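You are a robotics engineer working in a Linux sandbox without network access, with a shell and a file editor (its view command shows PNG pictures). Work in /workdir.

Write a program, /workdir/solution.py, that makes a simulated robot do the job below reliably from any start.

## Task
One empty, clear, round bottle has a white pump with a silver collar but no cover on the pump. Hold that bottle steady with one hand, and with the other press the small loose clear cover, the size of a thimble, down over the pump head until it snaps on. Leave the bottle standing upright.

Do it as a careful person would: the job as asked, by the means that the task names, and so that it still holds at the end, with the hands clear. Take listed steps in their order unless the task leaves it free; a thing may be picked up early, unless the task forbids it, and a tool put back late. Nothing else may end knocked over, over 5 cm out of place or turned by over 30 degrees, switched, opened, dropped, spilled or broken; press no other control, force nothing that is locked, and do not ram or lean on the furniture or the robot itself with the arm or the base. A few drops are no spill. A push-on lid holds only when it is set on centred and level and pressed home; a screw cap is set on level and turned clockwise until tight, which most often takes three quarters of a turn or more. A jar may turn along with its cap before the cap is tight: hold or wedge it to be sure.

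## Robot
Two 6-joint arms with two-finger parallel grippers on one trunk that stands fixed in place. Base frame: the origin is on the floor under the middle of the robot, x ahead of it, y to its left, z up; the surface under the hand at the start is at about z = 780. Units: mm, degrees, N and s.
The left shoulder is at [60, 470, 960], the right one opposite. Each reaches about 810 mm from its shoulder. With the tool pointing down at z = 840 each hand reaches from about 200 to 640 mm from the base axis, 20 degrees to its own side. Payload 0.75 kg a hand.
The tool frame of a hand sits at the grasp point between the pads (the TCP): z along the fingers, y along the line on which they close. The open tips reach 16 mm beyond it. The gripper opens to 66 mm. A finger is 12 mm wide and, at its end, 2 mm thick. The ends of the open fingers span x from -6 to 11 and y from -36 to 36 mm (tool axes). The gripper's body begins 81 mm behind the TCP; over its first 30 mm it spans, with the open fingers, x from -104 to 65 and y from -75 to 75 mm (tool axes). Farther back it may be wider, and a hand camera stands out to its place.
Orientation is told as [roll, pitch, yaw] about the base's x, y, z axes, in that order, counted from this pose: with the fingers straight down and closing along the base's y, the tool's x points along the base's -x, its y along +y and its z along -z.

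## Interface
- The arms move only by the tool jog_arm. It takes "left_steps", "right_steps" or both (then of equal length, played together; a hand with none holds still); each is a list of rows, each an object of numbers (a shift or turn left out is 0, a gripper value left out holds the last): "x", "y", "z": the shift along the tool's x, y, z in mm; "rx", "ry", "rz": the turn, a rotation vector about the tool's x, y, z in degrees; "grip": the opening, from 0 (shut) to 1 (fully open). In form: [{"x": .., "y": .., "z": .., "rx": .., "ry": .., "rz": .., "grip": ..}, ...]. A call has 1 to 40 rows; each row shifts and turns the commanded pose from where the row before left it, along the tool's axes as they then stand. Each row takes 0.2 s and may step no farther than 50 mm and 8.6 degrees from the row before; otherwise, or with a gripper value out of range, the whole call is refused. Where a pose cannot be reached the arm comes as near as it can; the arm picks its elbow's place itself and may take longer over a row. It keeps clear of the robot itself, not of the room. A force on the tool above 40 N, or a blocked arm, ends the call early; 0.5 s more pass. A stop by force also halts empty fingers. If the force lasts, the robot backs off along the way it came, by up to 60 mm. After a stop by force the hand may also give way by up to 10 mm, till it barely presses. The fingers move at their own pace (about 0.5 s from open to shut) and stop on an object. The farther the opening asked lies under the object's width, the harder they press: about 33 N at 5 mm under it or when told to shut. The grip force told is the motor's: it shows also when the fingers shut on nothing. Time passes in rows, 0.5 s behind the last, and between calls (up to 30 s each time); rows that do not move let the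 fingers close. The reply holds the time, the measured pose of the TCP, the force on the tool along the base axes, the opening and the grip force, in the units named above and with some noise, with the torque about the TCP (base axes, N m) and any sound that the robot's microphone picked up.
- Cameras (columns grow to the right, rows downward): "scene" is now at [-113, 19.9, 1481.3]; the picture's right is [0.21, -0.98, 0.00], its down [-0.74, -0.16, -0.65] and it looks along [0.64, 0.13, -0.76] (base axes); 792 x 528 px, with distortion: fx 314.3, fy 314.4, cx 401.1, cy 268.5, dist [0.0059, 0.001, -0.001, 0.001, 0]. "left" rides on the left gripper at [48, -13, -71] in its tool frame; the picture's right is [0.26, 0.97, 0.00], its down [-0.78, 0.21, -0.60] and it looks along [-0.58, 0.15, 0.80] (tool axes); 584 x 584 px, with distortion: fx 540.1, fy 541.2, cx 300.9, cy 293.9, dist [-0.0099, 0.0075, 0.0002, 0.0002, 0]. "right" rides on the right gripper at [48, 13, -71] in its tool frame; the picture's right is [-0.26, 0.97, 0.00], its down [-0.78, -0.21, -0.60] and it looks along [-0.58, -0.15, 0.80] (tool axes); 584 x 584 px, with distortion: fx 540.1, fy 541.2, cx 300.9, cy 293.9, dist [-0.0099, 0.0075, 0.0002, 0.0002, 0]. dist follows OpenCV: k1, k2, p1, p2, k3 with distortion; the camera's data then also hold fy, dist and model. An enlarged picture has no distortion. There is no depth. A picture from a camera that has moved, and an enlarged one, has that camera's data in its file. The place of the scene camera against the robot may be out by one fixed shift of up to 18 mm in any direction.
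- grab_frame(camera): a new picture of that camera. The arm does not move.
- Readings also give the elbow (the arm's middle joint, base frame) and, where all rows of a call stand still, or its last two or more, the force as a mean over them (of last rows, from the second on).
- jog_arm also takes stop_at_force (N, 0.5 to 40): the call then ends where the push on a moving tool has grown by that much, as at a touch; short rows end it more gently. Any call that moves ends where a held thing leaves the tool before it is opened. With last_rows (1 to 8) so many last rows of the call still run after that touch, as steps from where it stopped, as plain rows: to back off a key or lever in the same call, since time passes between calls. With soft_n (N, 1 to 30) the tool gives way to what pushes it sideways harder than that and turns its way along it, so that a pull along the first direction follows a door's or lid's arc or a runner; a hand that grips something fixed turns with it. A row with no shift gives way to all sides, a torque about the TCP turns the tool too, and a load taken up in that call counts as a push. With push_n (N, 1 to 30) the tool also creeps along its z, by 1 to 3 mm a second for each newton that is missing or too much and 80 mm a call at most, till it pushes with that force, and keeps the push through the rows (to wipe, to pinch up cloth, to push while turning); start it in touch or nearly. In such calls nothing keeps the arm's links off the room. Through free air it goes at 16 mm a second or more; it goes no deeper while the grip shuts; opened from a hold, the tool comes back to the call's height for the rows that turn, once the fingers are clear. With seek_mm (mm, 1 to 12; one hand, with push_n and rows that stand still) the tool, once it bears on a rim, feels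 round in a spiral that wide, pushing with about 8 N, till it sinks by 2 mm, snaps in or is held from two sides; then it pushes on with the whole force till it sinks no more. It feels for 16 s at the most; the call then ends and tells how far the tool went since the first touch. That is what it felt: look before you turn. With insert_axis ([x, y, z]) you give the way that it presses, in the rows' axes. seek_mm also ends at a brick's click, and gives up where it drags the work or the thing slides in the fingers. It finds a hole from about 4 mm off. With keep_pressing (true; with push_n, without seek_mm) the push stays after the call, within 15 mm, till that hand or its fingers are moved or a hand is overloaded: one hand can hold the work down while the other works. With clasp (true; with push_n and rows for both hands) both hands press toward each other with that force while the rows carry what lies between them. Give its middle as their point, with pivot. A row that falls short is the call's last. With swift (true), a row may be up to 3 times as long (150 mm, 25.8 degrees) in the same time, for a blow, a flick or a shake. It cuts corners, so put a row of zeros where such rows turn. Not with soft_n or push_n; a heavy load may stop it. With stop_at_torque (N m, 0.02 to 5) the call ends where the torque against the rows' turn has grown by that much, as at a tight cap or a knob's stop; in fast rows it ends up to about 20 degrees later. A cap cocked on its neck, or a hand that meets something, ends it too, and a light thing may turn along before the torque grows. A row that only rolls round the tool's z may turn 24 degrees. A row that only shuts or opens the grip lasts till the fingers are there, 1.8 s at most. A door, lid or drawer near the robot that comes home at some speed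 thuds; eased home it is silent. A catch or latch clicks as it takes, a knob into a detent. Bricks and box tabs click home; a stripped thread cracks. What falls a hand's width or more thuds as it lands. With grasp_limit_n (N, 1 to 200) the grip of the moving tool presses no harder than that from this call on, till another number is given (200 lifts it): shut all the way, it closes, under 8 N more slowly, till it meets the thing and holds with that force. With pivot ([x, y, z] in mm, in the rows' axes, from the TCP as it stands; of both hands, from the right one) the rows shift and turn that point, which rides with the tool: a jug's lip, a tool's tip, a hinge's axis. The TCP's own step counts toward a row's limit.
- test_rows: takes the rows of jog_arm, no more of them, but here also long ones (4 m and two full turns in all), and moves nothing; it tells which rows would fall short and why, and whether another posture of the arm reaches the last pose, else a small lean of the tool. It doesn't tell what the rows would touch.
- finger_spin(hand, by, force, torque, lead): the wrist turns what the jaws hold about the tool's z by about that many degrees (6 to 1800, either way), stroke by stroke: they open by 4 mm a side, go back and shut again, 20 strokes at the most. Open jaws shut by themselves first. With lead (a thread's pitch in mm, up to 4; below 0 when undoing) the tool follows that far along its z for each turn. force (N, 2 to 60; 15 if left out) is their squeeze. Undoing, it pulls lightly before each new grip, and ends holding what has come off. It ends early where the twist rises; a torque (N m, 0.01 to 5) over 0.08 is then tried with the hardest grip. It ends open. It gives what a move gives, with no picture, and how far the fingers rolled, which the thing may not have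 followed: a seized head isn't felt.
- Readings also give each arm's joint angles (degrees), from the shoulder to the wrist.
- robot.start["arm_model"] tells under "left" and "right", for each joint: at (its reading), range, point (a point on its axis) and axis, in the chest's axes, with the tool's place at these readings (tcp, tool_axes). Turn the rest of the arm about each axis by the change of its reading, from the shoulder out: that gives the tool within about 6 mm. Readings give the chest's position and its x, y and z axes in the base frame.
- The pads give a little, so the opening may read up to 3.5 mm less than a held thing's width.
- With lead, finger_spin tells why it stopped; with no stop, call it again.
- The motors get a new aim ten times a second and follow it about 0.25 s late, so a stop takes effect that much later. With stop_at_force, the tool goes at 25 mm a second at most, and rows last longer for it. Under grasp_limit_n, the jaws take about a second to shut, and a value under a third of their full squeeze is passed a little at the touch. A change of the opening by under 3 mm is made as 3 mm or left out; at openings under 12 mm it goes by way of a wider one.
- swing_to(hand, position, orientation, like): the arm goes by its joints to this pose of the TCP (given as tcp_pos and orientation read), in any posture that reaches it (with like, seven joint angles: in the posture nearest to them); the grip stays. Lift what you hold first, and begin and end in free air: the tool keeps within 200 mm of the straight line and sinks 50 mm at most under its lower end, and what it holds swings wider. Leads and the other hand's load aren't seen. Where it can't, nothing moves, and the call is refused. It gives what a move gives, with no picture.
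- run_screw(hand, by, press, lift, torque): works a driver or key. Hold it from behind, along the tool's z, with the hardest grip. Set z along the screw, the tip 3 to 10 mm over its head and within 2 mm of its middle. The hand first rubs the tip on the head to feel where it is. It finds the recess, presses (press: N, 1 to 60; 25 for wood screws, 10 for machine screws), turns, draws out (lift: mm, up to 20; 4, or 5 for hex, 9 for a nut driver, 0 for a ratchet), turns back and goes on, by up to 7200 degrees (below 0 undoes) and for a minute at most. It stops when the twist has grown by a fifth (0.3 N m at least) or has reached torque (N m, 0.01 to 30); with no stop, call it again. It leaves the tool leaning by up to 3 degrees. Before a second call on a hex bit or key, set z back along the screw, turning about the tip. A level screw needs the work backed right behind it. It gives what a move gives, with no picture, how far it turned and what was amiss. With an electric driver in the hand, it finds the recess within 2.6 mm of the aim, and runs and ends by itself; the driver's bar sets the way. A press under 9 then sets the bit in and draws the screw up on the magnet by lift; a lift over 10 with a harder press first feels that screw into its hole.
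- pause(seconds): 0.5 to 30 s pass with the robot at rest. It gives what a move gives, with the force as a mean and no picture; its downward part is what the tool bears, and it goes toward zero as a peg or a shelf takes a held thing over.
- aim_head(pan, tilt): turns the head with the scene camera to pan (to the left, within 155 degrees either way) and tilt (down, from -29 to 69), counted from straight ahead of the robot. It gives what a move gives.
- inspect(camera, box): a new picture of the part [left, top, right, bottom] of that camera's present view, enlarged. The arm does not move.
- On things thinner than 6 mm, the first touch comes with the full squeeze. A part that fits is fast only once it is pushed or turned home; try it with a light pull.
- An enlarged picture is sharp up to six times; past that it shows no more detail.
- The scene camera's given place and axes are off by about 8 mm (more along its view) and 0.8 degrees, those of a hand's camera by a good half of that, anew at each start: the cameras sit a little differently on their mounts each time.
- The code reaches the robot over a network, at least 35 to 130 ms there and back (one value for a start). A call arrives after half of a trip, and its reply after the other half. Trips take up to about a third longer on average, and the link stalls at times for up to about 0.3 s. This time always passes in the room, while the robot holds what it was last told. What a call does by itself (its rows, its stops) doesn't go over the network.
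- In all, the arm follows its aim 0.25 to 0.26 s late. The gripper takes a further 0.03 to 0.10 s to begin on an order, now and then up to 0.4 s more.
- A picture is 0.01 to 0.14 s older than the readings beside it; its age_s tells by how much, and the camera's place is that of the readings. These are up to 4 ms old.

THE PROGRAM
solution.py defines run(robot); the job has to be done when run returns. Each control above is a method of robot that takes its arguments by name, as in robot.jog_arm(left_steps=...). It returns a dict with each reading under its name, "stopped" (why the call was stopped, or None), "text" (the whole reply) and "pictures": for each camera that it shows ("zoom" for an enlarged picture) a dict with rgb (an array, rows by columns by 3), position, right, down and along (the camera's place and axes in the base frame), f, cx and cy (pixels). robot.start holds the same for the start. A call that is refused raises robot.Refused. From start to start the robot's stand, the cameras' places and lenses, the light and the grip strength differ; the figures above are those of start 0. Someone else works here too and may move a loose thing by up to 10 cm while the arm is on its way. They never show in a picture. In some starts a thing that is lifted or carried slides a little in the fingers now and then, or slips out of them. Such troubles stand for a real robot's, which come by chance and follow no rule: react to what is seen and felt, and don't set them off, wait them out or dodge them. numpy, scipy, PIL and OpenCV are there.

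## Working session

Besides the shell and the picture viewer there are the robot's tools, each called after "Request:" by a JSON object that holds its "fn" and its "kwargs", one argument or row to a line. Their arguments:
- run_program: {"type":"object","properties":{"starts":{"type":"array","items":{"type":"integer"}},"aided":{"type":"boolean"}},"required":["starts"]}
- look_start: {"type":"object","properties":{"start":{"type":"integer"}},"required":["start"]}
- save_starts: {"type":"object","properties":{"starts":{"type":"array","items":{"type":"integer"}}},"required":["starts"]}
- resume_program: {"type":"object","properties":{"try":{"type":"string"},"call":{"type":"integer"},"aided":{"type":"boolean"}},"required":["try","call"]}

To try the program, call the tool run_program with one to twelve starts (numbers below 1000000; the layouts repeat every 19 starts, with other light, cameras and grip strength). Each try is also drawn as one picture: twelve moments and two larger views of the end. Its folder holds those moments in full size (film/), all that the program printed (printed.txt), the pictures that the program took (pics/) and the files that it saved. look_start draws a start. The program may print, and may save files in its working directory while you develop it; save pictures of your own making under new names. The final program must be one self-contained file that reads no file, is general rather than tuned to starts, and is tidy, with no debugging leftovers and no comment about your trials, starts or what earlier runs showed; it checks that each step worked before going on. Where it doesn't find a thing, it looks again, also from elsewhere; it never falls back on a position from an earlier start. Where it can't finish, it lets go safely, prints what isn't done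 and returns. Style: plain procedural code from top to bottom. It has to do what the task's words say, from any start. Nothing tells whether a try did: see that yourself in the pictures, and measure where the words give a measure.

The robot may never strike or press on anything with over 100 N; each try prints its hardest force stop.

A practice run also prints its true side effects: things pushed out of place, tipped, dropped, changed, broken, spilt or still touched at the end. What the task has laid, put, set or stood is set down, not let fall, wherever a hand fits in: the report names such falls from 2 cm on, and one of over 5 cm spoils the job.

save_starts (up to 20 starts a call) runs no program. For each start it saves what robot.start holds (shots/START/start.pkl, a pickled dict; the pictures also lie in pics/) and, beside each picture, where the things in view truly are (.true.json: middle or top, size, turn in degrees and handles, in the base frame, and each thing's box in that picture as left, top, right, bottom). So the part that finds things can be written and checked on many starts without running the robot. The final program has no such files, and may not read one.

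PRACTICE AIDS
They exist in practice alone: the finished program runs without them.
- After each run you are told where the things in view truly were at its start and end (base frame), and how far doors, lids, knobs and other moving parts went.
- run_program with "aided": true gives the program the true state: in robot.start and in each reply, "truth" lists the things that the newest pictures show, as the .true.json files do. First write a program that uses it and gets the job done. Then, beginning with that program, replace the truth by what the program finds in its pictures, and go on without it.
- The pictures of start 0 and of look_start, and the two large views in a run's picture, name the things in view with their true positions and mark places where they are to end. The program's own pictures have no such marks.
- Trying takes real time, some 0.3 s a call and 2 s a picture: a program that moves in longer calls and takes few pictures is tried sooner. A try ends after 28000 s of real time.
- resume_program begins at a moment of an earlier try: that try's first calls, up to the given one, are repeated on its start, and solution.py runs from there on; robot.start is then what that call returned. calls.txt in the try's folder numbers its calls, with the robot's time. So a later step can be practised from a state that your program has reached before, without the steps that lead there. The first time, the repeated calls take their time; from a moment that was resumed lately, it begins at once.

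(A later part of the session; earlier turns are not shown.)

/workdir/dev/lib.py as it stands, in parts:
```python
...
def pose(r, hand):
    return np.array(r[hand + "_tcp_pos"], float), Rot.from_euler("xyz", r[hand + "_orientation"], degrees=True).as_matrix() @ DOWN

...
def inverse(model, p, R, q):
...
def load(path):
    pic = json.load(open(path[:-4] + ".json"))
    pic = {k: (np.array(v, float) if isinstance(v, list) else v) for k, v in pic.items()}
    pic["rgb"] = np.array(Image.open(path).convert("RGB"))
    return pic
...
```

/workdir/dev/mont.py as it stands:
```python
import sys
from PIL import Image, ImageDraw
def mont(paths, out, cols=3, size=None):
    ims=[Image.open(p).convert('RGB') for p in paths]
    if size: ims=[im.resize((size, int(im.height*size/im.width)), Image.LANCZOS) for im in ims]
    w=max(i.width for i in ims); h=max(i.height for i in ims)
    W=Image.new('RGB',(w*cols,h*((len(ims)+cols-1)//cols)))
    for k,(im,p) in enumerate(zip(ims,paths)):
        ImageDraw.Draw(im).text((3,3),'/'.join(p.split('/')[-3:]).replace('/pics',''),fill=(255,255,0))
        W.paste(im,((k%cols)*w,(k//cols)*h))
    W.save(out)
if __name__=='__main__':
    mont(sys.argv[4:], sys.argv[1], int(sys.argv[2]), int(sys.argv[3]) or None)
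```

Request:
{"fn": "run_program", "kwargs": {
  "starts": [0],
  "aided": true
}}

```text
start 0: the program ran to its end; ended at 73 s after 93 calls; force stops 0; side effects: none; picture: runs/006_start0/film.png
truly, at the start (base frame, mm): round bottle middle [550.0, -70.0, 843.0], turned -90.0 degrees; treatment pump middle [550.0, -70.0, 853.0], turned -90.0 degrees; clear round bottle pump head middle [550.0, -70.0, 925.0], slid to -0.0 (shut 0.0, open 5.0); overcap middle [390.0, -100.0, 794.0], turned -90.0 degrees; round bottle middle [567.0, 111.0, 799.0], turned 2.0 degrees; round bottle middle [605.0, 111.0, 799.0], turned 2.0 degrees
truly, at the end (base frame, mm): round bottle middle [540.0, -80.0, 843.0], turned -91.0 degrees; treatment pump middle [540.0, -80.0, 853.0], turned -91.0 degrees; clear round bottle pump head middle [540.0, -80.0, 925.0], slid to -0.0 (shut 0.0, open 5.0); overcap middle [540.0, -80.0, 925.0], turned -57.0 degrees; round bottle middle [567.0, 111.0, 799.0], turned 2.0 degrees; round bottle middle [605.0, 111.0, 799.0], turned 2.0 degrees; round bottle middle [643.0, 112.0, 799.0], turned 1.0 degrees; round bottle middle [680.0, 114.0, 799.0], turned -179.0 degrees; drip tray middle [625.0, -395.0, 791.0], turned -90.0 degrees; treatment pump middle [677.0, -447.0, 857.0], turned -90.0 degrees; clear lotion sample bottle pump head middle [677.0, -447.0, 929.0], slid to -0.0 (shut 0.0, open 5.0); lotion sample bottle middle [677.0, -447.0, 846.0], turned -90.0 degrees
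truly, parts that move: clear round bottle pump head slides from 0 (shut) to 5 (open) mm: -0 at the start, -0 to -0 on the way, -0 at the end; clear square bottle pump head slides from 0 (shut) to 5 (open) mm: -0 at the start, -0 to -0 on the way, -0 at the end; brown slim bottle pump head slides from 0 (shut) to 5 (open) mm: -0 at the start, -0 to -0 on the way, -0 at the end; clear lotion sample bottle pump head slides from 0 (shut) to 5 (open) mm: -0 at the start, -0 to -0 on the way, -0 at the end; scale tare key slides from 0 (shut) to 2 (open) mm: -0 at the start, -0 to -0 on the way, -0 at the end
  0.    0.32  0.08 -0.72 -0.1 ] F [3.7, 2.3, 6.8]
   held [16.9  1.  15.8] [-0.653  0.006 -0.758] sq 0.071 q 0.61 gap 20.8 [551.0, -71.0, 936.0] tilt 2
pump [551.  -66.3 935.5] lean [3.7 1.3] sq -0.000 q 0.73 REL [ -2.   -1.8 -10.8] lean [-1.3 -0.4] true rel [ -1.   -1.  -10.7]
      steer err [-1.8 -1.5 -3.2] [-0.2  0.5  0. ] step [ 0.02  0.58  0.   -0.98 -0.07  0.39  0.09] F [-17.0, -13.7, -2.8]
   held [16.3  0.8 16.2] [-0.658  0.008 -0.753] sq 0.067 q 0.63 gap 20.8 [551.0, -71.0, 933.0] tilt 2
pump [551.4 -66.4 935.5] lean [4.1 1.3] sq -0.000 q 0.73 REL [ -1.3  -1.  -14.1] lean [-1.   0.2] true rel [ -1.   -1.  -13.7]
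      steer err [ 0.5  0.7 -1.4] [-0.1  0.1  0.1] step [-0.01  0.2   0.   -0.96 -0.08  0.75  0.11] F [-19.2, -14.3, -3.1]
   held [15.9  0.9 16.9] [-0.642 -0.003 -0.767] sq 0.062 q 0.64 gap 20.8 [553.0, -69.0, 935.0] tilt 2
pump [550.9 -66.7 935.3] lean [2.9 0.6] sq -0.000 q 0.71 REL [  0.9   1.4 -12.3] lean [-0.2 -0.3] true rel [  1.    1.  -11.7]
      steer err [-0.4  0.7 -2.8] [-0.2  0.4  0.1] step [-0.06 -0.41  0.    0.46  0.06 -0.05 -0.09] F [16.0, 13.1, 0.7]
   held [16.   0.5 16.9] [-0.668  0.001 -0.744] sq 0.055 q 0.67 gap 20.8 [551.0, -70.0, 933.0] tilt 3
pump [550.3 -67.5 935.4] lean [ 1.2 -0.7] sq 0.000 q 0.76 REL [ -0.1   0.6 -14. ] lean [3.2 2.7] true rel [ -1.    0.  -13.7]
      steer err [-0.7 -0.7 -3.1] [-0.3  0.3 -0. ] step [-0.06 -0.23  0.   -0.19  0.01  0.42 -0.03] F [0.1, 0.4, -9.3]
   held [16.4  0.6 16.1] [-0.66   0.003 -0.752] sq 0.065 q 0.70 gap 20.8 [551.0, -71.0, 933.0] tilt 3
pump [549.9 -67.9 935.5] lean [ 1.  -0.9] sq 0.000 q 0.80 REL [ -1.   -0.9 -13.9] lean [3.1 2.8] true rel [ -1.   -1.  -13.7]
      steer err [ 0.4 -1.3  0.1] [-0.  -0.  -0.3] step [ 0.01  0.15  0.   -0.83 -0.09  0.68  0.11] F [-18.5, -14.5, -2.2]
   held [16.2  0.7 16.3] [-0.655  0.007 -0.756] sq 0.065 q 0.68 gap 20.8 [552.0, -71.0, 936.0] tilt 3
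pump [550.4 -67.2 935.3] lean [ 0.1 -0.9] sq -0.000 q 0.69 REL [ -0.2  -1.7 -10.6] lean [3.6 2.7] true rel [  0.   -1.  -10.7]
      steer err [-0.6 -0.3 -0.9] [-0.2 -0.  -0.1] step [ 0.13  0.29  0.   -0.43 -0.13  0.12  0.21] F [-18.5, -15.0, -3.5]
pressed [  6.7   7.8 -21. ] [3.2, 2.9, 20.7] 18.8
   held [16.3  1.  15.9] [-0.665  0.    -0.747] sq 0.068 q 0.42 gap 18.8 [555.0, -66.0, 925.0] tilt 2
pump [553.7 -63.6 935.3] lean [2.  0.1] sq -0.000 q 0.84 REL [  4.7   5.3 -32.7] [555.0, -66.0, 925.0] tilt 2 [554.0, -68.0, 853.0] tilt 1
END [540.0, -80.0, 925.0] tilt 0 [540.0, -80.0, 853.0] tilt 0
```

```bash
cd /workdir; grep -v "steer err" runs/006_start0/printed.txt | cut -c1-200 | head -44; P=runs/006_start0/pics; python3 dev/mont.py /tmp/m.png 4 380 $(ls $P/*.png | tail -n 8)
```

```text
mount left [ 0.1 -1.6 -4.7] 0.98 [-1.9  0.5 -0.4]
mount right [ 0.4 -3.6  6.4] 0.99 [ 1.2 -0.4 -0.1]
truth [390.0, -100.0, 794.0] tilt 0 [550.0, -70.0, 853.0] tilt 0
cap [390.8 -93.5 784.3] lean [ 1.6 -1.3] sq 0.000 q 0.91 err [27.  14.  -9.7]
cap [390.8 -93.5 783.4] lean [ 1.9 -1.3] sq 0.000 q 0.88 err [ 19.3   5.  -12.5]
cap [390.9 -93.8 783.2] lean [ 1.8 -1.3] sq 0.000 q 0.85 err [ 0.   0.3 -5.9]
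cap [391.  -93.8 783.3] lean [ 0.2 -1.6] sq 0.000 q 0.86 err [-0.8 -0.7 -0.8]
gap 19.9 9.8
held [390.  -91.2 784.6] lean [ 1.4 -1.8] sq 0.066 q 0.93 [16.4  0.7 15.7] [-0.665 -0.005 -0.747] [390.0, -98.0, 795.0] tilt 0
   held [16.8 -0.  15.4] [-0.664 -0.003 -0.747] sq 0.067 q 0.90 gap 19.8 [390.0, -99.0, 816.0] tilt 0
   held [17.2  0.7 14.7] [-0.668  0.005 -0.744] sq 0.058 q 0.47 gap 19.8 [389.0, -152.0, 956.0] tilt 0
bottle [549.3 -68.9 933.4] lean [ 0.2 -1.3] sq -0.000 q 0.61 err [15.9  2.2 42.5]
bottle [551.6 -70.9 936.7] lean [-2.2 -0.8] sq -0.000 q 0.50 err [-6.5  2.7 36.5]
bottle [552.9 -71.7 939.3] lean [-2.4 -0.6] sq -0.000 q 0.56 err [-4.7 -1.5 16.3]
bottle [552.1 -71.1 939.3] lean [-2.2 -0.6] sq -0.000 q 0.49 err [-1.  -0.1 -1.1]
lgap 33.1 12.4 [553.4 -69.6 939.6] lean [-2.6 -0.4] sq -0.000 q 0.53 [551.0, -69.0, 853.0] tilt 0
   held [15.6  0.7 16.7] [-0.665 -0.005 -0.747] sq 0.066 q 0.69 gap 19.8 [514.0, -108.0, 969.0] tilt 1
pump [549.3 -66.8 936.3] lean [ 0.7 -1.3] sq 0.000 q 0.83 REL [-37.2 -37.7  21.6] lean [1.3 0.6] true rel [-37.  -39.   22.3]
   held [16.9  0.3 15.7] [-0.669 -0.002 -0.743] sq 0.069 q 0.70 gap 19.8 [539.0, -81.0, 958.0] tilt 2
pump [549.8 -66.4 936. ] lean [ 1.  -0.7] sq 0.000 q 0.68 REL [-12.3 -12.2  10.3] lean [ 0.5 -0.1] true rel [-12.  -12.   11.3]
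   held [16.2  0.3 16.3] [-0.655 -0.002 -0.756] sq 0.065 q 0.71 gap 19.8 [551.0, -69.0, 957.0] tilt 2
pump [549.9 -66.1 935.9] lean [ 0.3 -1. ] sq 0.000 q 0.49 REL [ 0.5  0.2 10.1] lean [-0.1 -0.4] true rel [-1.   0.  10.3]
   held [16.4  0.8 16.6] [-0.673 -0.    -0.739] sq 0.075 q 0.65 gap 20.0 [550.0, -70.0, 950.0] tilt 1
pump [550.1 -66.  935.7] lean [ 1.1 -0.5] sq 0.000 q 0.64 REL [-0.9 -0.   2.7] lean [0.3 0.8] true rel [-2.  -1.   3.3]
   held [16.2  0.7 16.5] [-0.651 -0.002 -0.759] sq 0.064 q 0.65 gap 20.8 [551.0, -69.0, 944.0] tilt 1
pump [550.7 -65.9 935.6] lean [2.4 0.2] sq 0.000 q 0.70 REL [-1.2  0.2 -3.3] lean [-1.9 -0.9] true rel [-1.   0.  -2.7]
   held [16.1  1.1 16.9] [-0.642 -0.002 -0.767] sq 0.063 q 0.65 gap 20.8 [552.0, -69.0, 943.0] tilt 1
pump [550.3 -66.2 935.5] lean [ 1.9 -0.3] sq 0.000 q 0.68 REL [ 0.5  0.8 -4.3] lean [-1.9 -1.2] true rel [ 0.   0.  -3.7]
   held [16.5  0.8 16.6] [-0.648 -0.002 -0.762] sq 0.065 q 0.63 gap 20.8 [551.0, -70.0, 941.0] tilt 1
pump [551.5 -65.6 935.6] lean [4.2 1.4] sq -0.000 q 0.69 REL [-1.1 -0.1 -6.2] lean [-3.6 -2.7] true rel [-1.  -1.  -5.7]
   held [16.1  0.8 17.1] [-0.647 -0.002 -0.763] sq 0.065 q 0.59 gap 20.8 [552.0, -71.0, 943.0] tilt 0
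pump [551.1 -65.7 935.4] lean [3.1 0.7] sq -0.000 q 0.69 REL [-0.1 -1.  -4.6] lean [-2.3 -1.8] true rel [ 0.  -2.  -3.7]
   held [15.8  0.9 17. ] [-0.643 -0.002 -0.766] sq 0.063 q 0.63 gap 20.8 [552.0, -70.0, 943.0] tilt 0
pump [552.  -65.2 935.4] lean [5.  1.9] sq -0.000 q 0.60 REL [-0.3 -1.1 -4.8] lean [-4.4 -3.2] true rel [ 0.  -1.  -3.7]
   held [15.4  0.9 17.2] [-0.631 -0.004 -0.776] sq 0.062 q 0.74 gap 20.8 [553.0, -70.0, 943.0] tilt 0
pump [550.9 -66.  935.7] lean [2.3 0.2] sq 0.000 q 0.66 REL [ 1.5  0.5 -4.2] lean [-2.3 -2.2] true rel [ 1.  -1.  -3.7]
   held [16.2  0.6 16.6] [-0.655 -0.    -0.756] sq 0.065 q 0.64 gap 20.8 [551.0, -71.0, 940.0] tilt 0
pump [551.4 -66.  935.5] lean [3.  0.7] sq -0.000 q 0.70 REL [-1.3 -1.3 -7.8] lean [-1.4 -0.9] true rel [-1.  -2.  -6.7]
   held [15.9  1.  16.7] [-0.643 -0.002 -0.766] sq 0.063 q 0.64 gap 20.8 [551.0, -70.0, 942.0] tilt 0
pump [551.3 -66.  935.3] lean [5.2 1.8] sq -0.000 q 0.59 REL [-1.3 -0.4 -5. ] lean [-3.9 -2.5] true rel [ 0.   0.  -4.7]
   held [16.5  0.4 16.2] [-0.654 -0.002 -0.757] sq 0.065 q 0.66 gap 20.8 [552.0, -71.0, 942.0] tilt 1
pump [551.4 -66.2 935.4] lean [5.1 2.2] sq -0.000 q 0.65 REL [-1.  -1.3 -4.8] lean [-3.2 -2.2] true rel [ 0.  -1.  -4.7]
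   held [16.2  1.  16.6] [-0.645 -0.    -0.764] sq 0.064 q 0.60 gap 20.8 [552.0, -70.0, 943.0] tilt 1
pump [550.2 -66.7 935.5] lean [2.6 0.3] sq -0.000 q 0.66 REL [ 0.7  0.5 -4.5] lean [-1.1 -0.5] true rel [ 0.   0.  -3.7]
```

View /tmp/m.png

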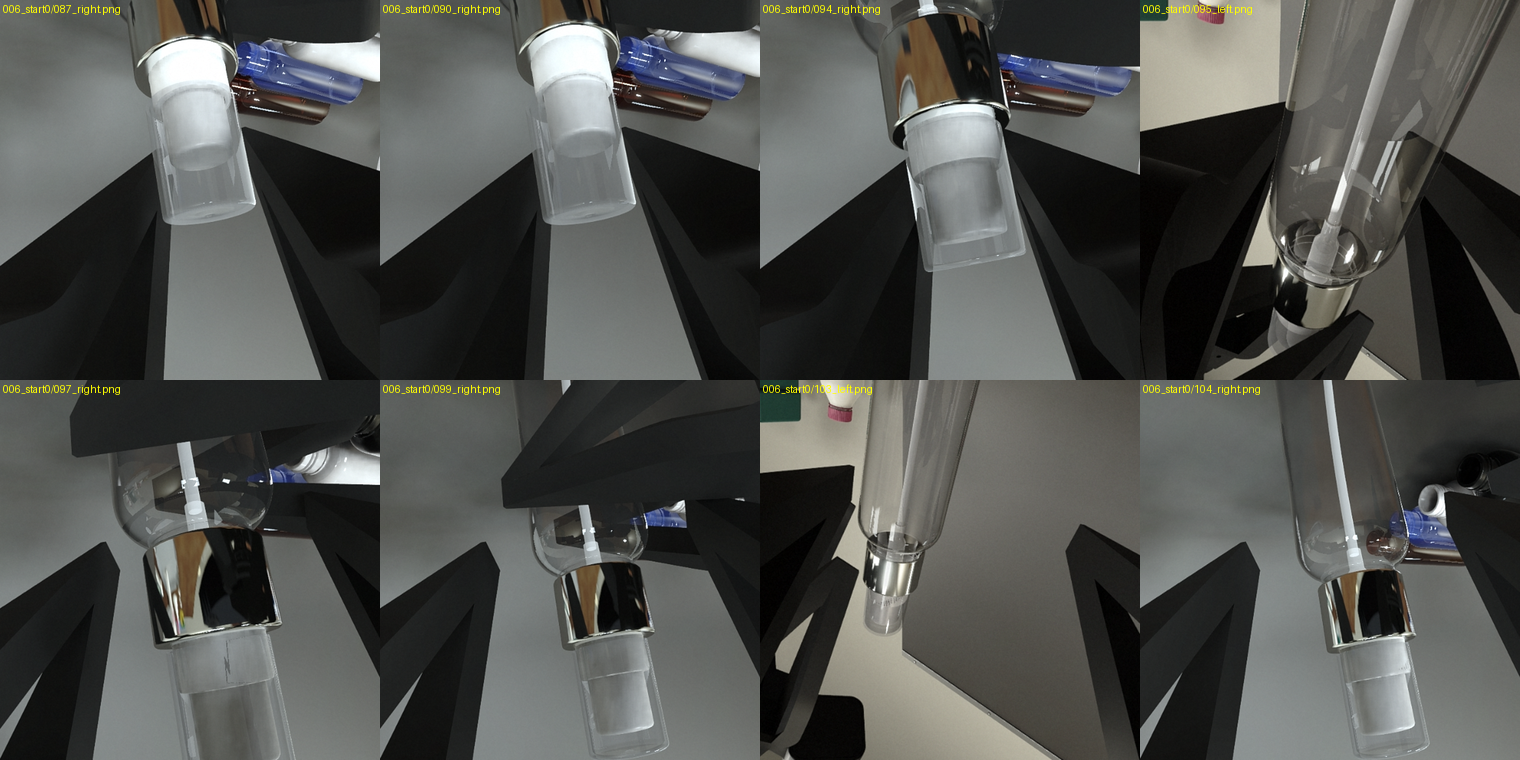

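```bash
cd /workdir && cat > dev/showlog.py <<'EOF'
import sys; sys.path.insert(0,'/workdir/dev')
from lib import *
M,log,pics,mount=pickle.load(open(sys.argv[1]+'/log.pkl','rb'))
np.set_printoptions(precision=2,suppress=True,linewidth=200)
a,b=int(sys.argv[2]),int(sys.argv[3])
for i,(k,h,cmd,kw,r) in list(enumerate(log))[a:b]:
    qm=inverse(M[h],*pose(r,h),r[h+'_joint angles']); qc=inverse(M[h],*cmd,qm)
    print(i,h[0],r['t'],r[h+'_tcp_pos'],'q',qm[[0,1,3,5]],'lag',(qc-qm)[[0,1,3,4,5]],r[h+'_finger_gap'],r[h+'_grasp_force'],r[h+'_force'],'L' if h=='right' else 'R',r[('left' if h=='right' else 'right')+'_tcp_pos'])
print([(p[0],p[5]['centre'],p[6]['centre']) for p in pics[-6:]])
EOF
python3 dev/showlog.py runs/006_start0 16 100; tail -16 runs/006_start0/calls.txt | tr '\n' ';'
```

```text
16 r 34.8 [513.9, -105.4, 980.2] q [37.26 21.45 85.18 33.14] lag [-0.06  1.11 -1.4  -0.11  0.68] 19.8 9.5 [-14.5, -9.9, -2.5] L [553.9, -69.8, 866.6]
17 r 36.7 [539.8, -77.9, 969.2] q [37.95 28.95 75.51 34.43] lag [ 0.23  0.75 -0.81 -0.78 -0.15] 19.8 9.9 [-15.0, -11.5, -2.1] L [554.0, -69.9, 866.7]
18 r 38.0 [551.9, -65.8, 968.9] q [38.33 32.38 69.82 36.39] lag [ 0.2   0.74 -0.77 -0.58  0.04] 19.8 9.9 [-17.0, -14.5, -2.4] L [554.3, -69.9, 866.7]
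19 r 39.2 [551.1, -65.9, 961.7] q [38.52 32.83 70.18 36.13] lag [ 0.14  0.58  0.38 -0.27 -0.2 ] 20.0 11.1 [1.4, -0.1, 5.4] L [554.3, -69.9, 866.7]
20 r 40.5 [551.1, -65.5, 955.4] q [38.51 33.35 70.39 35.72] lag [-0.17  0.53  0.7   0.07 -0.76] 20.8 13.4 [3.0, 2.7, 6.5] L [554.4, -69.9, 866.7]
21 r 41.6 [552.5, -65.7, 954.4] q [38.34 33.57 70.25 35.57] lag [-0.11  0.52 -0.33 -0.18 -0.58] 20.8 12.9 [-16.1, -12.5, -1.6] L [554.5, -70.0, 866.7]
22 r 42.7 [552.0, -65.7, 952.8] q [38.23 33.63 70.42 35.49] lag [-0.03 -1.5   0.58 -0.56 -0.62] 20.8 13.0 [16.4, 13.7, 1.2] L [554.5, -70.0, 866.7]
23 r 44.1 [552.6, -66.9, 954.3] q [38.06 33.63 69.98 36.25] lag [-0.02  0.58 -0.39 -0.71 -0.12] 20.8 12.9 [-17.9, -12.6, -2.2] L [554.6, -70.0, 866.7]
24 r 45.2 [552.9, -66.8, 953.9] q [38.05 33.72 69.92 36.24] lag [ 0.21  0.61 -0.63 -0.84  0.34] 20.8 13.1 [-12.6, -10.3, -2.2] L [554.6, -70.0, 866.7]
25 r 46.4 [553.6, -66.2, 954.5] q [38.08 33.92 69.4  36.63] lag [ 0.25  0.55 -0.52 -0.75  0.19] 20.8 13.3 [-15.3, -13.1, -0.8] L [554.7, -70.1, 866.7]
26 r 47.5 [551.8, -67.0, 950.9] q [38.16 33.93 69.88 36.64] lag [ 0.23 -1.56  0.51 -0.58 -0.39] 20.8 13.3 [18.8, 13.3, 2.4] L [554.7, -70.1, 866.7]
27 r 48.9 [551.8, -66.6, 953.5] q [38.2  34.03 69.01 37.79] lag [ 0.2   0.58 -0.44 -0.49 -0.14] 20.8 12.5 [-17.6, -14.8, -2.5] L [554.2, -70.6, 866.6]
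28 r 50.0 [552.4, -66.7, 953.7] q [38.13 34.16 68.7  38.08] lag [-0.1   0.67 -0.72 -0.61  0.22] 20.8 13.0 [-17.4, -13.9, -3.3] L [554.2, -70.6, 866.6]
29 r 51.1 [553.3, -66.0, 954.0] q [38.24 34.47 68.01 38.6 ] lag [ 0.05  0.66 -0.71 -0.04  0.08] 20.8 13.0 [-16.5, -14.6, -2.4] L [554.3, -70.6, 866.6]
30 r 52.3 [552.1, -67.1, 951.3] q [38.23 34.44 68.42 38.62] lag [ 0.07 -1.42  0.32 -0.02 -0.25] 20.8 12.6 [17.3, 12.2, 0.8] L [554.3, -70.6, 866.6]
31 r 53.6 [552.2, -66.7, 952.9] q [38.24 34.58 67.73 39.48] lag [ 0.06  0.62 -0.58 -0.22  0.05] 20.8 12.9 [-17.2, -14.8, -2.9] L [554.3, -70.7, 866.6]
32 r 54.9 [551.9, -67.1, 947.7] q [38.24 34.83 68.23 38.92] lag [ 0.07  0.76  0.24  0.21 -0.32] 20.8 13.2 [3.7, 2.3, 6.8] L [554.3, -70.7, 866.6]
33 r 56.0 [552.1, -66.8, 944.3] q [38.21 35.33 67.82 39.35] lag [ 0.12  0.84 -0.8  -0.38  0.1 ] 20.8 13.2 [-17.0, -13.7, -2.8] L [554.3, -70.7, 866.6]
34 r 57.2 [553.9, -65.1, 946.0] q [38.21 35.84 66.54 40.22] lag [ 0.12  0.52 -0.47 -0.45  0.02] 20.8 13.1 [-19.2, -14.3, -3.1] L [554.4, -70.7, 866.6]
35 r 58.5 [552.6, -65.8, 944.5] q [38.21 35.8  66.74 40.47] lag [-0.17 -1.6   0.72  0.1  -0.48] 20.8 13.2 [16.0, 13.1, 0.7] L [554.4, -70.6, 866.6]
36 r 59.6 [552.0, -67.1, 944.4] q [38.14 35.73 66.72 40.96] lag [-0.17 -1.75 -0.42  0.13  0.08] 20.8 13.2 [0.1, 0.4, -9.3] L [554.3, -70.8, 866.6]
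37 r 60.9 [553.4, -67.5, 947.4] q [38.08 35.76 66.08 41.55] lag [-0.1   0.61 -0.6   0.05  0.23] 20.8 13.4 [-18.5, -14.5, -2.2] L [554.3, -70.8, 866.6]
38 r 62.0 [553.0, -66.1, 946.1] q [38.31 35.99 65.89 41.57] lag [ 0.02  0.67 -0.83  0.23  0.33] 20.8 13.0 [-18.5, -15.0, -3.5] L [554.4, -70.7, 866.6]
39 r 66.2 [559.7, -58.3, 925.1] q [38.31 37.4  69.32 32.63] lag [ 0.02 -0.74 -4.27 -1.91  9.28] 18.8 10.6 [3.2, 2.9, 20.7] L [556.8, -68.5, 867.0]
40 r 68.1 [556.2, -62.6, 897.1] q [38.29 39.4  69.99 32.93] lag [ 0.02 -2.   -0.66  0.57 -0.3 ] 52.8 0.0 [0.5, -0.1, 6.9] L [556.0, -69.6, 866.6]
41 r 69.3 [519.9, -94.6, 898.6] q [37.96 30.83 84.22 29.32] lag [-0.26 -4.44  0.19  1.08 -0.65] 52.8 0.1 [19.7, 16.5, -1.9] L [542.3, -82.1, 866.7]
42 l 71.8 [541.6, -82.7, 866.9] q [54.1 63.3 61.3 37.9] lag [-1.39  0.08  0.41  0.94  0.28] 65.8 0.0 [2.5, -2.0, 0.1] R [517.8, -96.5, 898.3]
43 l 73.0 [497.6, -28.3, 851.6] q [55.43 53.74 84.99 49.21] lag [ 0.12 -2.15  0.84 -0.36  0.59] 65.8 0.1 [10.1, -13.3, -11.0] R [517.6, -96.7, 898.3]
[('pressed', [555.0, -66.0, 925.0], [554.0, -68.0, 853.0]), ('left_pressed', [555.0, -66.0, 925.0], [554.0, -68.0, 853.0]), ('released', [554.0, -68.0, 925.0], [553.0, -68.0, 853.0]), ('after', [538.0, -82.0, 925.0], [539.0, -81.0, 853.0]), ('after', [540.0, -80.0, 925.0], [540.0, -80.0, 853.0]), ('after', [540.0, -80.0, 925.0], [540.0, -80.0, 853.0])]
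78 59.6 s jog_arm;79 59.7 s grab_frame;80 60.9 s jog_arm;81 61.0 s grab_frame;82 62.0 s jog_arm;83 66.2 s jog_arm;84 66.3 s grab_frame;85 66.5 s grab_frame;86 68.1 s jog_arm;87 68.2 s grab_frame;88 69.3 s jog_arm;89 69.5 s grab_frame;90 71.8 s jog_arm;91 73.0 s jog_arm;92 73.1 s grab_frame;93 73.3 s grab_frame;
```

```bash
cd /workdir && ls -la . dev runs && cat dev/base.py dev/kin.py
```

```text
.:
total 52
drwxr-xr-x  7 agent agent  4096 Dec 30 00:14 .
drwxr-xr-x 22 root  root   4096 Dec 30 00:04 ..
drwxr-xr-x  2 agent agent  4096 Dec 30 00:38 dev
drwxr-xr-x  2 agent agent  4096 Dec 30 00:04 pics
drwxr-xr-x  8 agent agent  4096 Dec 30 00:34 runs
drwxr-xr-x 41 agent agent  4096 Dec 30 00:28 shots
-rw-r--r--  1 agent agent 21896 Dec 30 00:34 solution.py
drwxr-xr-x  3 agent agent  4096 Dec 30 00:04 start0

dev:
total 88
drwxr-xr-x 2 agent agent  4096 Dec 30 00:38 .
drwxr-xr-x 7 agent agent  4096 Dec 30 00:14 ..
-rw-r--r-- 1 agent agent  1647 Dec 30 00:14 base.py
-rw-r--r-- 1 agent agent  2752 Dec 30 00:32 calib_dims.py
-rw-r--r-- 1 agent agent  2956 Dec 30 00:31 calib_fingers.py
-rw-r--r-- 1 agent agent  2714 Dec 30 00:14 e1.py
-rw-r--r-- 1 agent agent  2473 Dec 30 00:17 e2.py
-rw-r--r-- 1 agent agent  1355 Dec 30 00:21 e3.py
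-rw-r--r-- 1 agent agent 10831 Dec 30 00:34 e4.py
-rw-r--r-- 1 agent agent  4395 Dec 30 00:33 fit.py
-rw-r--r-- 1 agent agent  1099 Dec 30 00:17 kin.py
-rw-r--r-- 1 agent agent 12512 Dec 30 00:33 lib.py
-rw-r--r-- 1 agent agent   674 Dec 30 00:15 mont.py
-rw-r--r-- 1 agent agent   638 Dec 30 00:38 showlog.py
-rw-r--r-- 1 agent agent  1447 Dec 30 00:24 tools.py
-rw-r--r-- 1 agent agent  3924 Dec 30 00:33 vis.py

runs:
total 32
drwxr-xr-x 8 agent agent 4096 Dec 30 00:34 .
drwxr-xr-x 7 agent agent 4096 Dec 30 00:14 ..
drwxr-xr-x 4 agent agent 4096 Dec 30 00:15 002_start0
drwxr-xr-x 4 agent agent 4096 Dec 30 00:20 003_start0
drwxr-xr-x 4 agent agent 4096 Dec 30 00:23 004_start1
drwxr-xr-x 4 agent agent 4096 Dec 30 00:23 004_start2
drwxr-xr-x 4 agent agent 4096 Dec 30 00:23 004_start3
drwxr-xr-x 4 agent agent 4096 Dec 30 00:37 006_start0
import pickle
import numpy as np
import cv2
from scipy.spatial.transform import Rotation as Rot

DOWN = np.diag([-1.0, 1.0, -1.0])
LOG = []

def pose(r, hand):
    return np.array(r[hand + "_tcp_pos"], float), Rot.from_euler("xyz", r[hand + "_orientation"], degrees=True).as_matrix() @ DOWN

def frame(heading, dip, flip=False):
    """Tool axes: fingers point along heading (deg), dip below level."""
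    h, d = np.radians(heading), np.radians(dip)
    z = np.array([np.cos(h) * np.cos(d), np.sin(h) * np.cos(d), -np.sin(d)])
    y = np.array([-np.sin(h), np.cos(h), 0.0])
    if flip:
        y = -y
    return np.column_stack([np.cross(y, z), y, z])

def rows_between(p0, R0, p1, R1, mm=30.0, deg=7.0, n=None):
    rv = Rot.from_matrix(R0.T @ R1).as_rotvec()
    if n is None:
        n = int(max(1, np.ceil(np.linalg.norm(p1 - p0) / mm), np.ceil(np.degrees(np.linalg.norm(rv)) / deg)))
    rows = []
    for k in range(n):
        Rk = R0 @ Rot.from_rotvec(rv * k / n).as_matrix()
        d = Rk.T @ (p1 - p0) / n
        w = np.degrees(rv) / n
        rows.append(dict(zip(["x", "y", "z", "rx", "ry", "rz"], map(float, np.r_[d, w]))))
    return rows

def show(tag, r):
    out = [tag, "t=%.1f" % r["t"]]
    for h in ("left", "right"):
        out.append("%s %s %s F%s gap %s gf %s" % (h[0], r[h + "_tcp_pos"], r[h + "_orientation"], r[h + "_force"], r[h + "_finger_gap"], r[h + "_grasp_force"]))
    print(" | ".join(out), "stopped=", r["stopped"], list(r.get("pictures", {})))

def thing(r, name, near):
    c = [t for t in r["truth"] if t["name"] == name]
    return min(c, key=lambda t: np.linalg.norm(np.array(t["centre"][:2]) - near))

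def forward(model, q):
    """TCP pose for joint angles q, and the Jacobian (mm, rad)."""
    R, t = np.eye(3), np.zeros(3)
    axes, points = [], []
    for a, p, q0, qi in zip(model["axis"], model["point"], model["at"], q):
        a, p = np.array(a, float), np.array(p, float)
        axes.append(R @ a)
        points.append(R @ p + t)
        Ri = Rot.from_rotvec(a * np.radians(qi - q0)).as_matrix()
        R, t = R @ Ri, R @ (p - Ri @ p) + t
    tcp = R @ np.array(model["tcp"]) + t
    J = np.array([np.r_[np.cross(a, tcp - p), 200 * a] for a, p in zip(axes, points)]).T
    return tcp + [0, 0, 960.0], R @ np.array(model["tool_axes"]).T, J

def inverse(model, p, R, q):
    q = np.array(q, float)
    lo, hi = np.array(model["range"]).T
    for _ in range(100):
        pq, Rq, J = forward(model, q)
        e = np.r_[p - pq, 200 * Rot.from_matrix(R @ Rq.T).as_rotvec()]
        if np.linalg.norm(e) < 0.2:
            return q
        dq = np.degrees(J.T @ np.linalg.solve(J @ J.T + 25 * np.eye(6), e))
        q = np.clip(q + dq / max(1, np.abs(dq).max() / 15), lo, hi)
    return None
```

```bash
cd /workdir && cat dev/vis.py dev/fit.py dev/tools.py
```

```text
UP = np.array([0.0, 0.0, 1.0])
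BULGE = 0.0

def unit(v):
    v = np.asarray(v, float)
    return v / np.linalg.norm(v, axis=-1, keepdims=True)


def project(pic, points):
    """Pixels of base-frame points."""
    d = np.asarray(points, float) - pic["position"]
    depth = np.maximum(d @ pic["along"], 1.0)
    x, y = d @ pic["right"] / depth, d @ pic["down"] / depth
    k1, k2, p1, p2 = pic.get("dist", np.zeros(5))[:4]
    rr = np.minimum(x * x + y * y, 4.0)
    gain = 1 + k1 * rr + k2 * rr * rr
    x, y = x * gain + 2 * p1 * x * y + p2 * (rr + 2 * x * x), y * gain + p1 * (rr + 2 * y * y) + 2 * p2 * x * y
    return np.stack([pic["cx"] + pic["f"] * x, pic["cy"] + pic.get("fy", pic["f"]) * y], -1)


def ray(pic, pixel):
    """Base-frame direction of a pixel."""
    u, v = pixel
    for _ in range(3):
        d = pic["along"] + pic["right"] * (u - pic["cx"]) / pic["f"] + pic["down"] * (v - pic["cy"]) / pic["f"]
        u, v = np.array([u, v]) + pixel - project(pic, pic["position"] + 100 * d)
    return unit(d)


def round_outline(shape, eye):
    """Outline of a round thing about its own z, seen from eye: points, tangents and which are not hidden."""
    reach = max(np.hypot(eye[0], eye[1]), 1e-6)
    bearing = np.arctan2(eye[1], eye[0])
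    points, tangents = [], []
    for r0, h0, r1, h1, count in shape["walls"]:
        s = np.tile(np.linspace(0, 1, count), 2)
        r, h = r0 + (r1 - r0) * s, h0 + (h1 - h0) * s
        turn = bearing + np.arccos(np.minimum(r / reach, 1.0)) * np.repeat([-1, 1], count)
        radial = np.column_stack([np.cos(turn), np.sin(turn), 0 * turn])
        points.append(np.outer(h, UP) + r[:, None] * radial)
        tangents.append((h1 - h0) * UP + (r1 - r0) * radial)
    for half, r, h, fillet, facing, count in shape["rims"]:
        far = half == "far" or (half == "end" and (eye[2] - h) * facing > 0)
        turn = bearing + np.linspace(-1.2, 1.2, count) + (np.pi if far else 0.0)
        radial = np.column_stack([np.cos(turn), np.sin(turn), 0 * turn])
        core = (h - facing * fillet) * UP + (r - fillet) * radial
        tangent = np.cross(UP, radial)
        outward = unit(np.cross(tangent, core - eye))
        points.append(core + fillet * facing * outward * np.sign(outward[:, 2:]))
        tangents.append(tangent)
    points, tangents = np.vstack(points), np.vstack(tangents)
    seen = np.ones(len(points), bool)
    sight = points[:, None] + np.linspace(0, 30, 16)[None, :, None] * unit(eye - points)[:, None]
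    radius, level = np.hypot(sight[..., 0], sight[..., 1]), sight[..., 2]
    for r, h0, h1 in shape["solids"]:
        seen &= ~np.any((radius < r - 0.4) & (level > h0 + 0.2) & (level < h1 - 0.2), 1)
    return points, tangents, seen


def outline(pic, shape, place, axes, squash=0.0):
    """Pixels and normals of a thing's outline, and which are not hidden. Squash narrows it along its own y."""
    frame = axes * [1 + BULGE * squash, 1 - squash, 1]
    if "wire" in shape:
        points, tangents = shape["wire"]
        seen = np.ones(len(points), bool)
    else:
        points, tangents, seen = round_outline(shape, np.linalg.solve(frame, pic["position"] - place))
    px = project(pic, place + points @ frame.T)
    t = unit(project(pic, place + (points + 0.05 * unit(tangents)) @ frame.T) - px + 1e-12)
    return px, np.stack([t[:, 1], -t[:, 0]], -1), seen


def profiles(image, px, normals, span, width=2):
    """Picture values across each outline point, in half pixels from -span (inside) to span (outside)."""
    steps = np.arange(-span, span + 0.25, 0.5)
    total = 0.0
    for slide in range(-width, width + 1):
        at = px[:, None] + normals[:, None] * steps[None, :, None] + slide * normals[:, None, ::-1] * [-1, 1]
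        at = at.astype(np.float32)
        total = total + cv2.remap(image, at[..., 0], at[..., 1], cv2.INTER_LINEAR, borderMode=cv2.BORDER_REPLICATE)
    return steps, total / (2 * width + 1)

def edge_field(rgb, blur, floor):
    """Edge direction (as a doubled angle) times a strength that levels off above floor."""
    soft = cv2.GaussianBlur(rgb.astype(np.float32), (0, 0), blur)
    gx, gy = cv2.Sobel(soft, -1, 1, 0) / 8, cv2.Sobel(soft, -1, 0, 1) / 8
    xx, xy, yy = (gx * gx).sum(-1), (gx * gy).sum(-1), (gy * gy).sum(-1)
    norm = xx + yy + floor * floor
    return (xx - yy) / norm, 2 * xy / norm


def match(field, px, normals, reach):
    """Mean edge agreement of an outline for every pixel shift up to reach."""
    size = 2 * reach + 1
    total = np.zeros((size, size), np.float32)
    rows, cols = field[0].shape
    for (u, v), (nu, nv) in zip(np.round(px).astype(int) - reach, normals):
        u0, v0, u1, v1 = max(u, 0), max(v, 0), min(u + size, cols), min(v + size, rows)
        if u1 > u0 and v1 > v0:
            total[v0 - v:v1 - v, u0 - u:u1 - u] += (nu * nu - nv * nv) * field[0][v0:v1, u0:u1] + 2 * nu * nv * field[1][v0:v1, u0:u1]
    return total / len(px)


def search(pic, shape, place, axes, reach_mm, squash=0.0, blur=1.5):
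    """Best place of the outline within reach_mm of place, with its score."""
    field = edge_field(pic["rgb"], blur, 2.0)
    distance = np.linalg.norm(place - pic["position"])
    reach = int(reach_mm * pic["f"] / distance)
    best = (place, -1.0)
    steps = int(np.ceil(reach_mm / distance / 0.025))
    for scale in np.exp(0.025 * np.arange(-steps, steps + 1)):
        trial = pic["position"] + (place - pic["position"]) * scale
        px, normals, seen = outline(pic, shape, trial, axes, squash)
        score = match(field, px[seen], normals[seen], reach)
        v, u = np.unravel_index(score.argmax(), score.shape)
        if score[v, u] > best[1]:
            depth = (trial - pic["position"]) @ pic["along"]
            best = (trial + ((u - reach) * pic["right"] + (v - reach) * pic["down"]) * depth / pic["f"], score[v, u])
    return best


def find_edges(image, px, normals, span):
    """Offset along each normal to the nearest clear edge, and that edge's weight."""
    steps, values = profiles(image, px, normals, span + 1.5)
    slope = np.linalg.norm(values[:, 2:] - values[:, :-2], axis=-1)
    steps = steps[1:-1]
    peak = (slope[:, 1:-1] >= slope[:, :-2]) & (slope[:, 1:-1] > slope[:, 2:])
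    merit = peak * np.sqrt(slope[:, 1:-1]) * np.exp(-0.5 * (steps[1:-1] / (0.7 * span)) ** 2)
    k, i = merit.argmax(1) + 1, np.arange(len(px))
    a, b, c = slope[i, k - 1], slope[i, k], slope[i, k + 1]
    offset = steps[k] + 0.25 * (a - c) / np.minimum(a - 2 * b + c, -1e-6)
    rows, cols = image.shape[:2]
    seen = (px.min(1) > 3) & (px[:, 0] < cols - 4) & (px[:, 1] < rows - 4) & (merit.max(1) > 0)
    return np.where(seen, offset, 0.0), seen * b * b / (b * b + 9.0)


def refine(pics, shape, place, axes, squash=0.0, sigmas=(3, 3, 0.01, 1e-4), spans=(6, 5, 4, 3, 3, 2, 2, 2)):
    """Fit a thing to the edges; sigmas bound its turns (degrees) and squash. Quality is the share of outline on edges."""
    images = [cv2.GaussianBlur(pic["rgb"].astype(np.float32), (0, 0), 0.8) for pic in pics]
    nudges = np.diag([0.02] * 6 + [1e-3])
    prior = np.diag(np.r_[1e-3, 1e-3, 1e-3, 1 / np.square(sigmas)])
    state = np.zeros(7)

    def moved(s):
        return place + s[:3], axes @ Rot.from_rotvec(s[3:6], degrees=True).as_matrix(), squash + s[6]

    for span in spans:
        J, offsets, weights = [], [], []
        for pic, image in zip(pics, images):
            px, normals, seen = outline(pic, shape, *moved(state))
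            offset, weight = find_edges(image, px[seen], normals[seen], span)
            J.append(np.stack([np.sum((outline(pic, shape, *moved(state + e))[0] - px) * normals, 1)[seen] / e.sum() for e in nudges], 1))
            offsets.append(offset)
            weights.append(weight)
        J, offsets, weights = np.vstack(J), np.concatenate(offsets), np.concatenate(weights)
        weights = weights * (np.abs(J[:, :6]).max(1) < 50)
        step = np.zeros(7)
        for _ in range(5):
            w = weights / (1 + ((offsets - J @ step) / (0.25 * span)) ** 2)
            step = np.linalg.solve(J.T @ (J * w[:, None]) + prior, J.T @ (w * offsets) - prior @ state)
        state = state + step
    quality = np.sum(weights * (np.abs(offsets - J @ step) < 0.8)) / len(weights)
    return dict(zip(("place", "axes", "squash", "quality"), (*moved(state), quality)))
import json, glob, os
from PIL import Image
def load(path):
    pic = json.load(open(path[:-4] + ".json"))
    pic = {k: (np.array(v, float) if isinstance(v, list) else v) for k, v in pic.items()}
    pic["rgb"] = np.array(Image.open(path).convert("RGB"))
    return pic
def draw(pic, pts_list, scale=2, margin=25, size=None):
    allp = np.vstack([p for p, c in pts_list])
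    H, W = pic["rgb"].shape[:2]
    x0, y0 = np.maximum(allp.min(0) - margin, 0).astype(int); x1, y1 = np.minimum(allp.max(0) + margin, [W, H]).astype(int)
    if x1 - x0 < 10 or y1 - y0 < 10: x0, y0, x1, y1 = 0, 0, W, H
    if size: scale = size / max(x1 - x0, y1 - y0)
    im = cv2.resize(np.ascontiguousarray(pic["rgb"][y0:y1, x0:x1]), None, fx=scale, fy=scale, interpolation=cv2.INTER_CUBIC)
    for pts, col in pts_list:
        for p in pts:
            c = ((p - [x0, y0] + 0.5) * scale - 0.5) * 16
            cv2.circle(im, (int(c[0]), int(c[1])), 16, col, -1, cv2.LINE_AA, 4)
    return im
def sheet(ims, out="/tmp/m.png", cols=4, labels=None):
    w = max(i.shape[1] for i in ims); h = max(i.shape[0] for i in ims)
    S = np.zeros((h * ((len(ims) + cols - 1) // cols), w * cols, 3), np.uint8)
    for k, im in enumerate(ims):
        y, x = k // cols * h, k % cols * w
        S[y:y + im.shape[0], x:x + im.shape[1]] = im
        if labels: cv2.putText(S, str(labels[k]), (x + 2, y + 12), 0, 0.4, (255, 255, 0), 1, cv2.LINE_AA)
    Image.fromarray(S).save(out)
```

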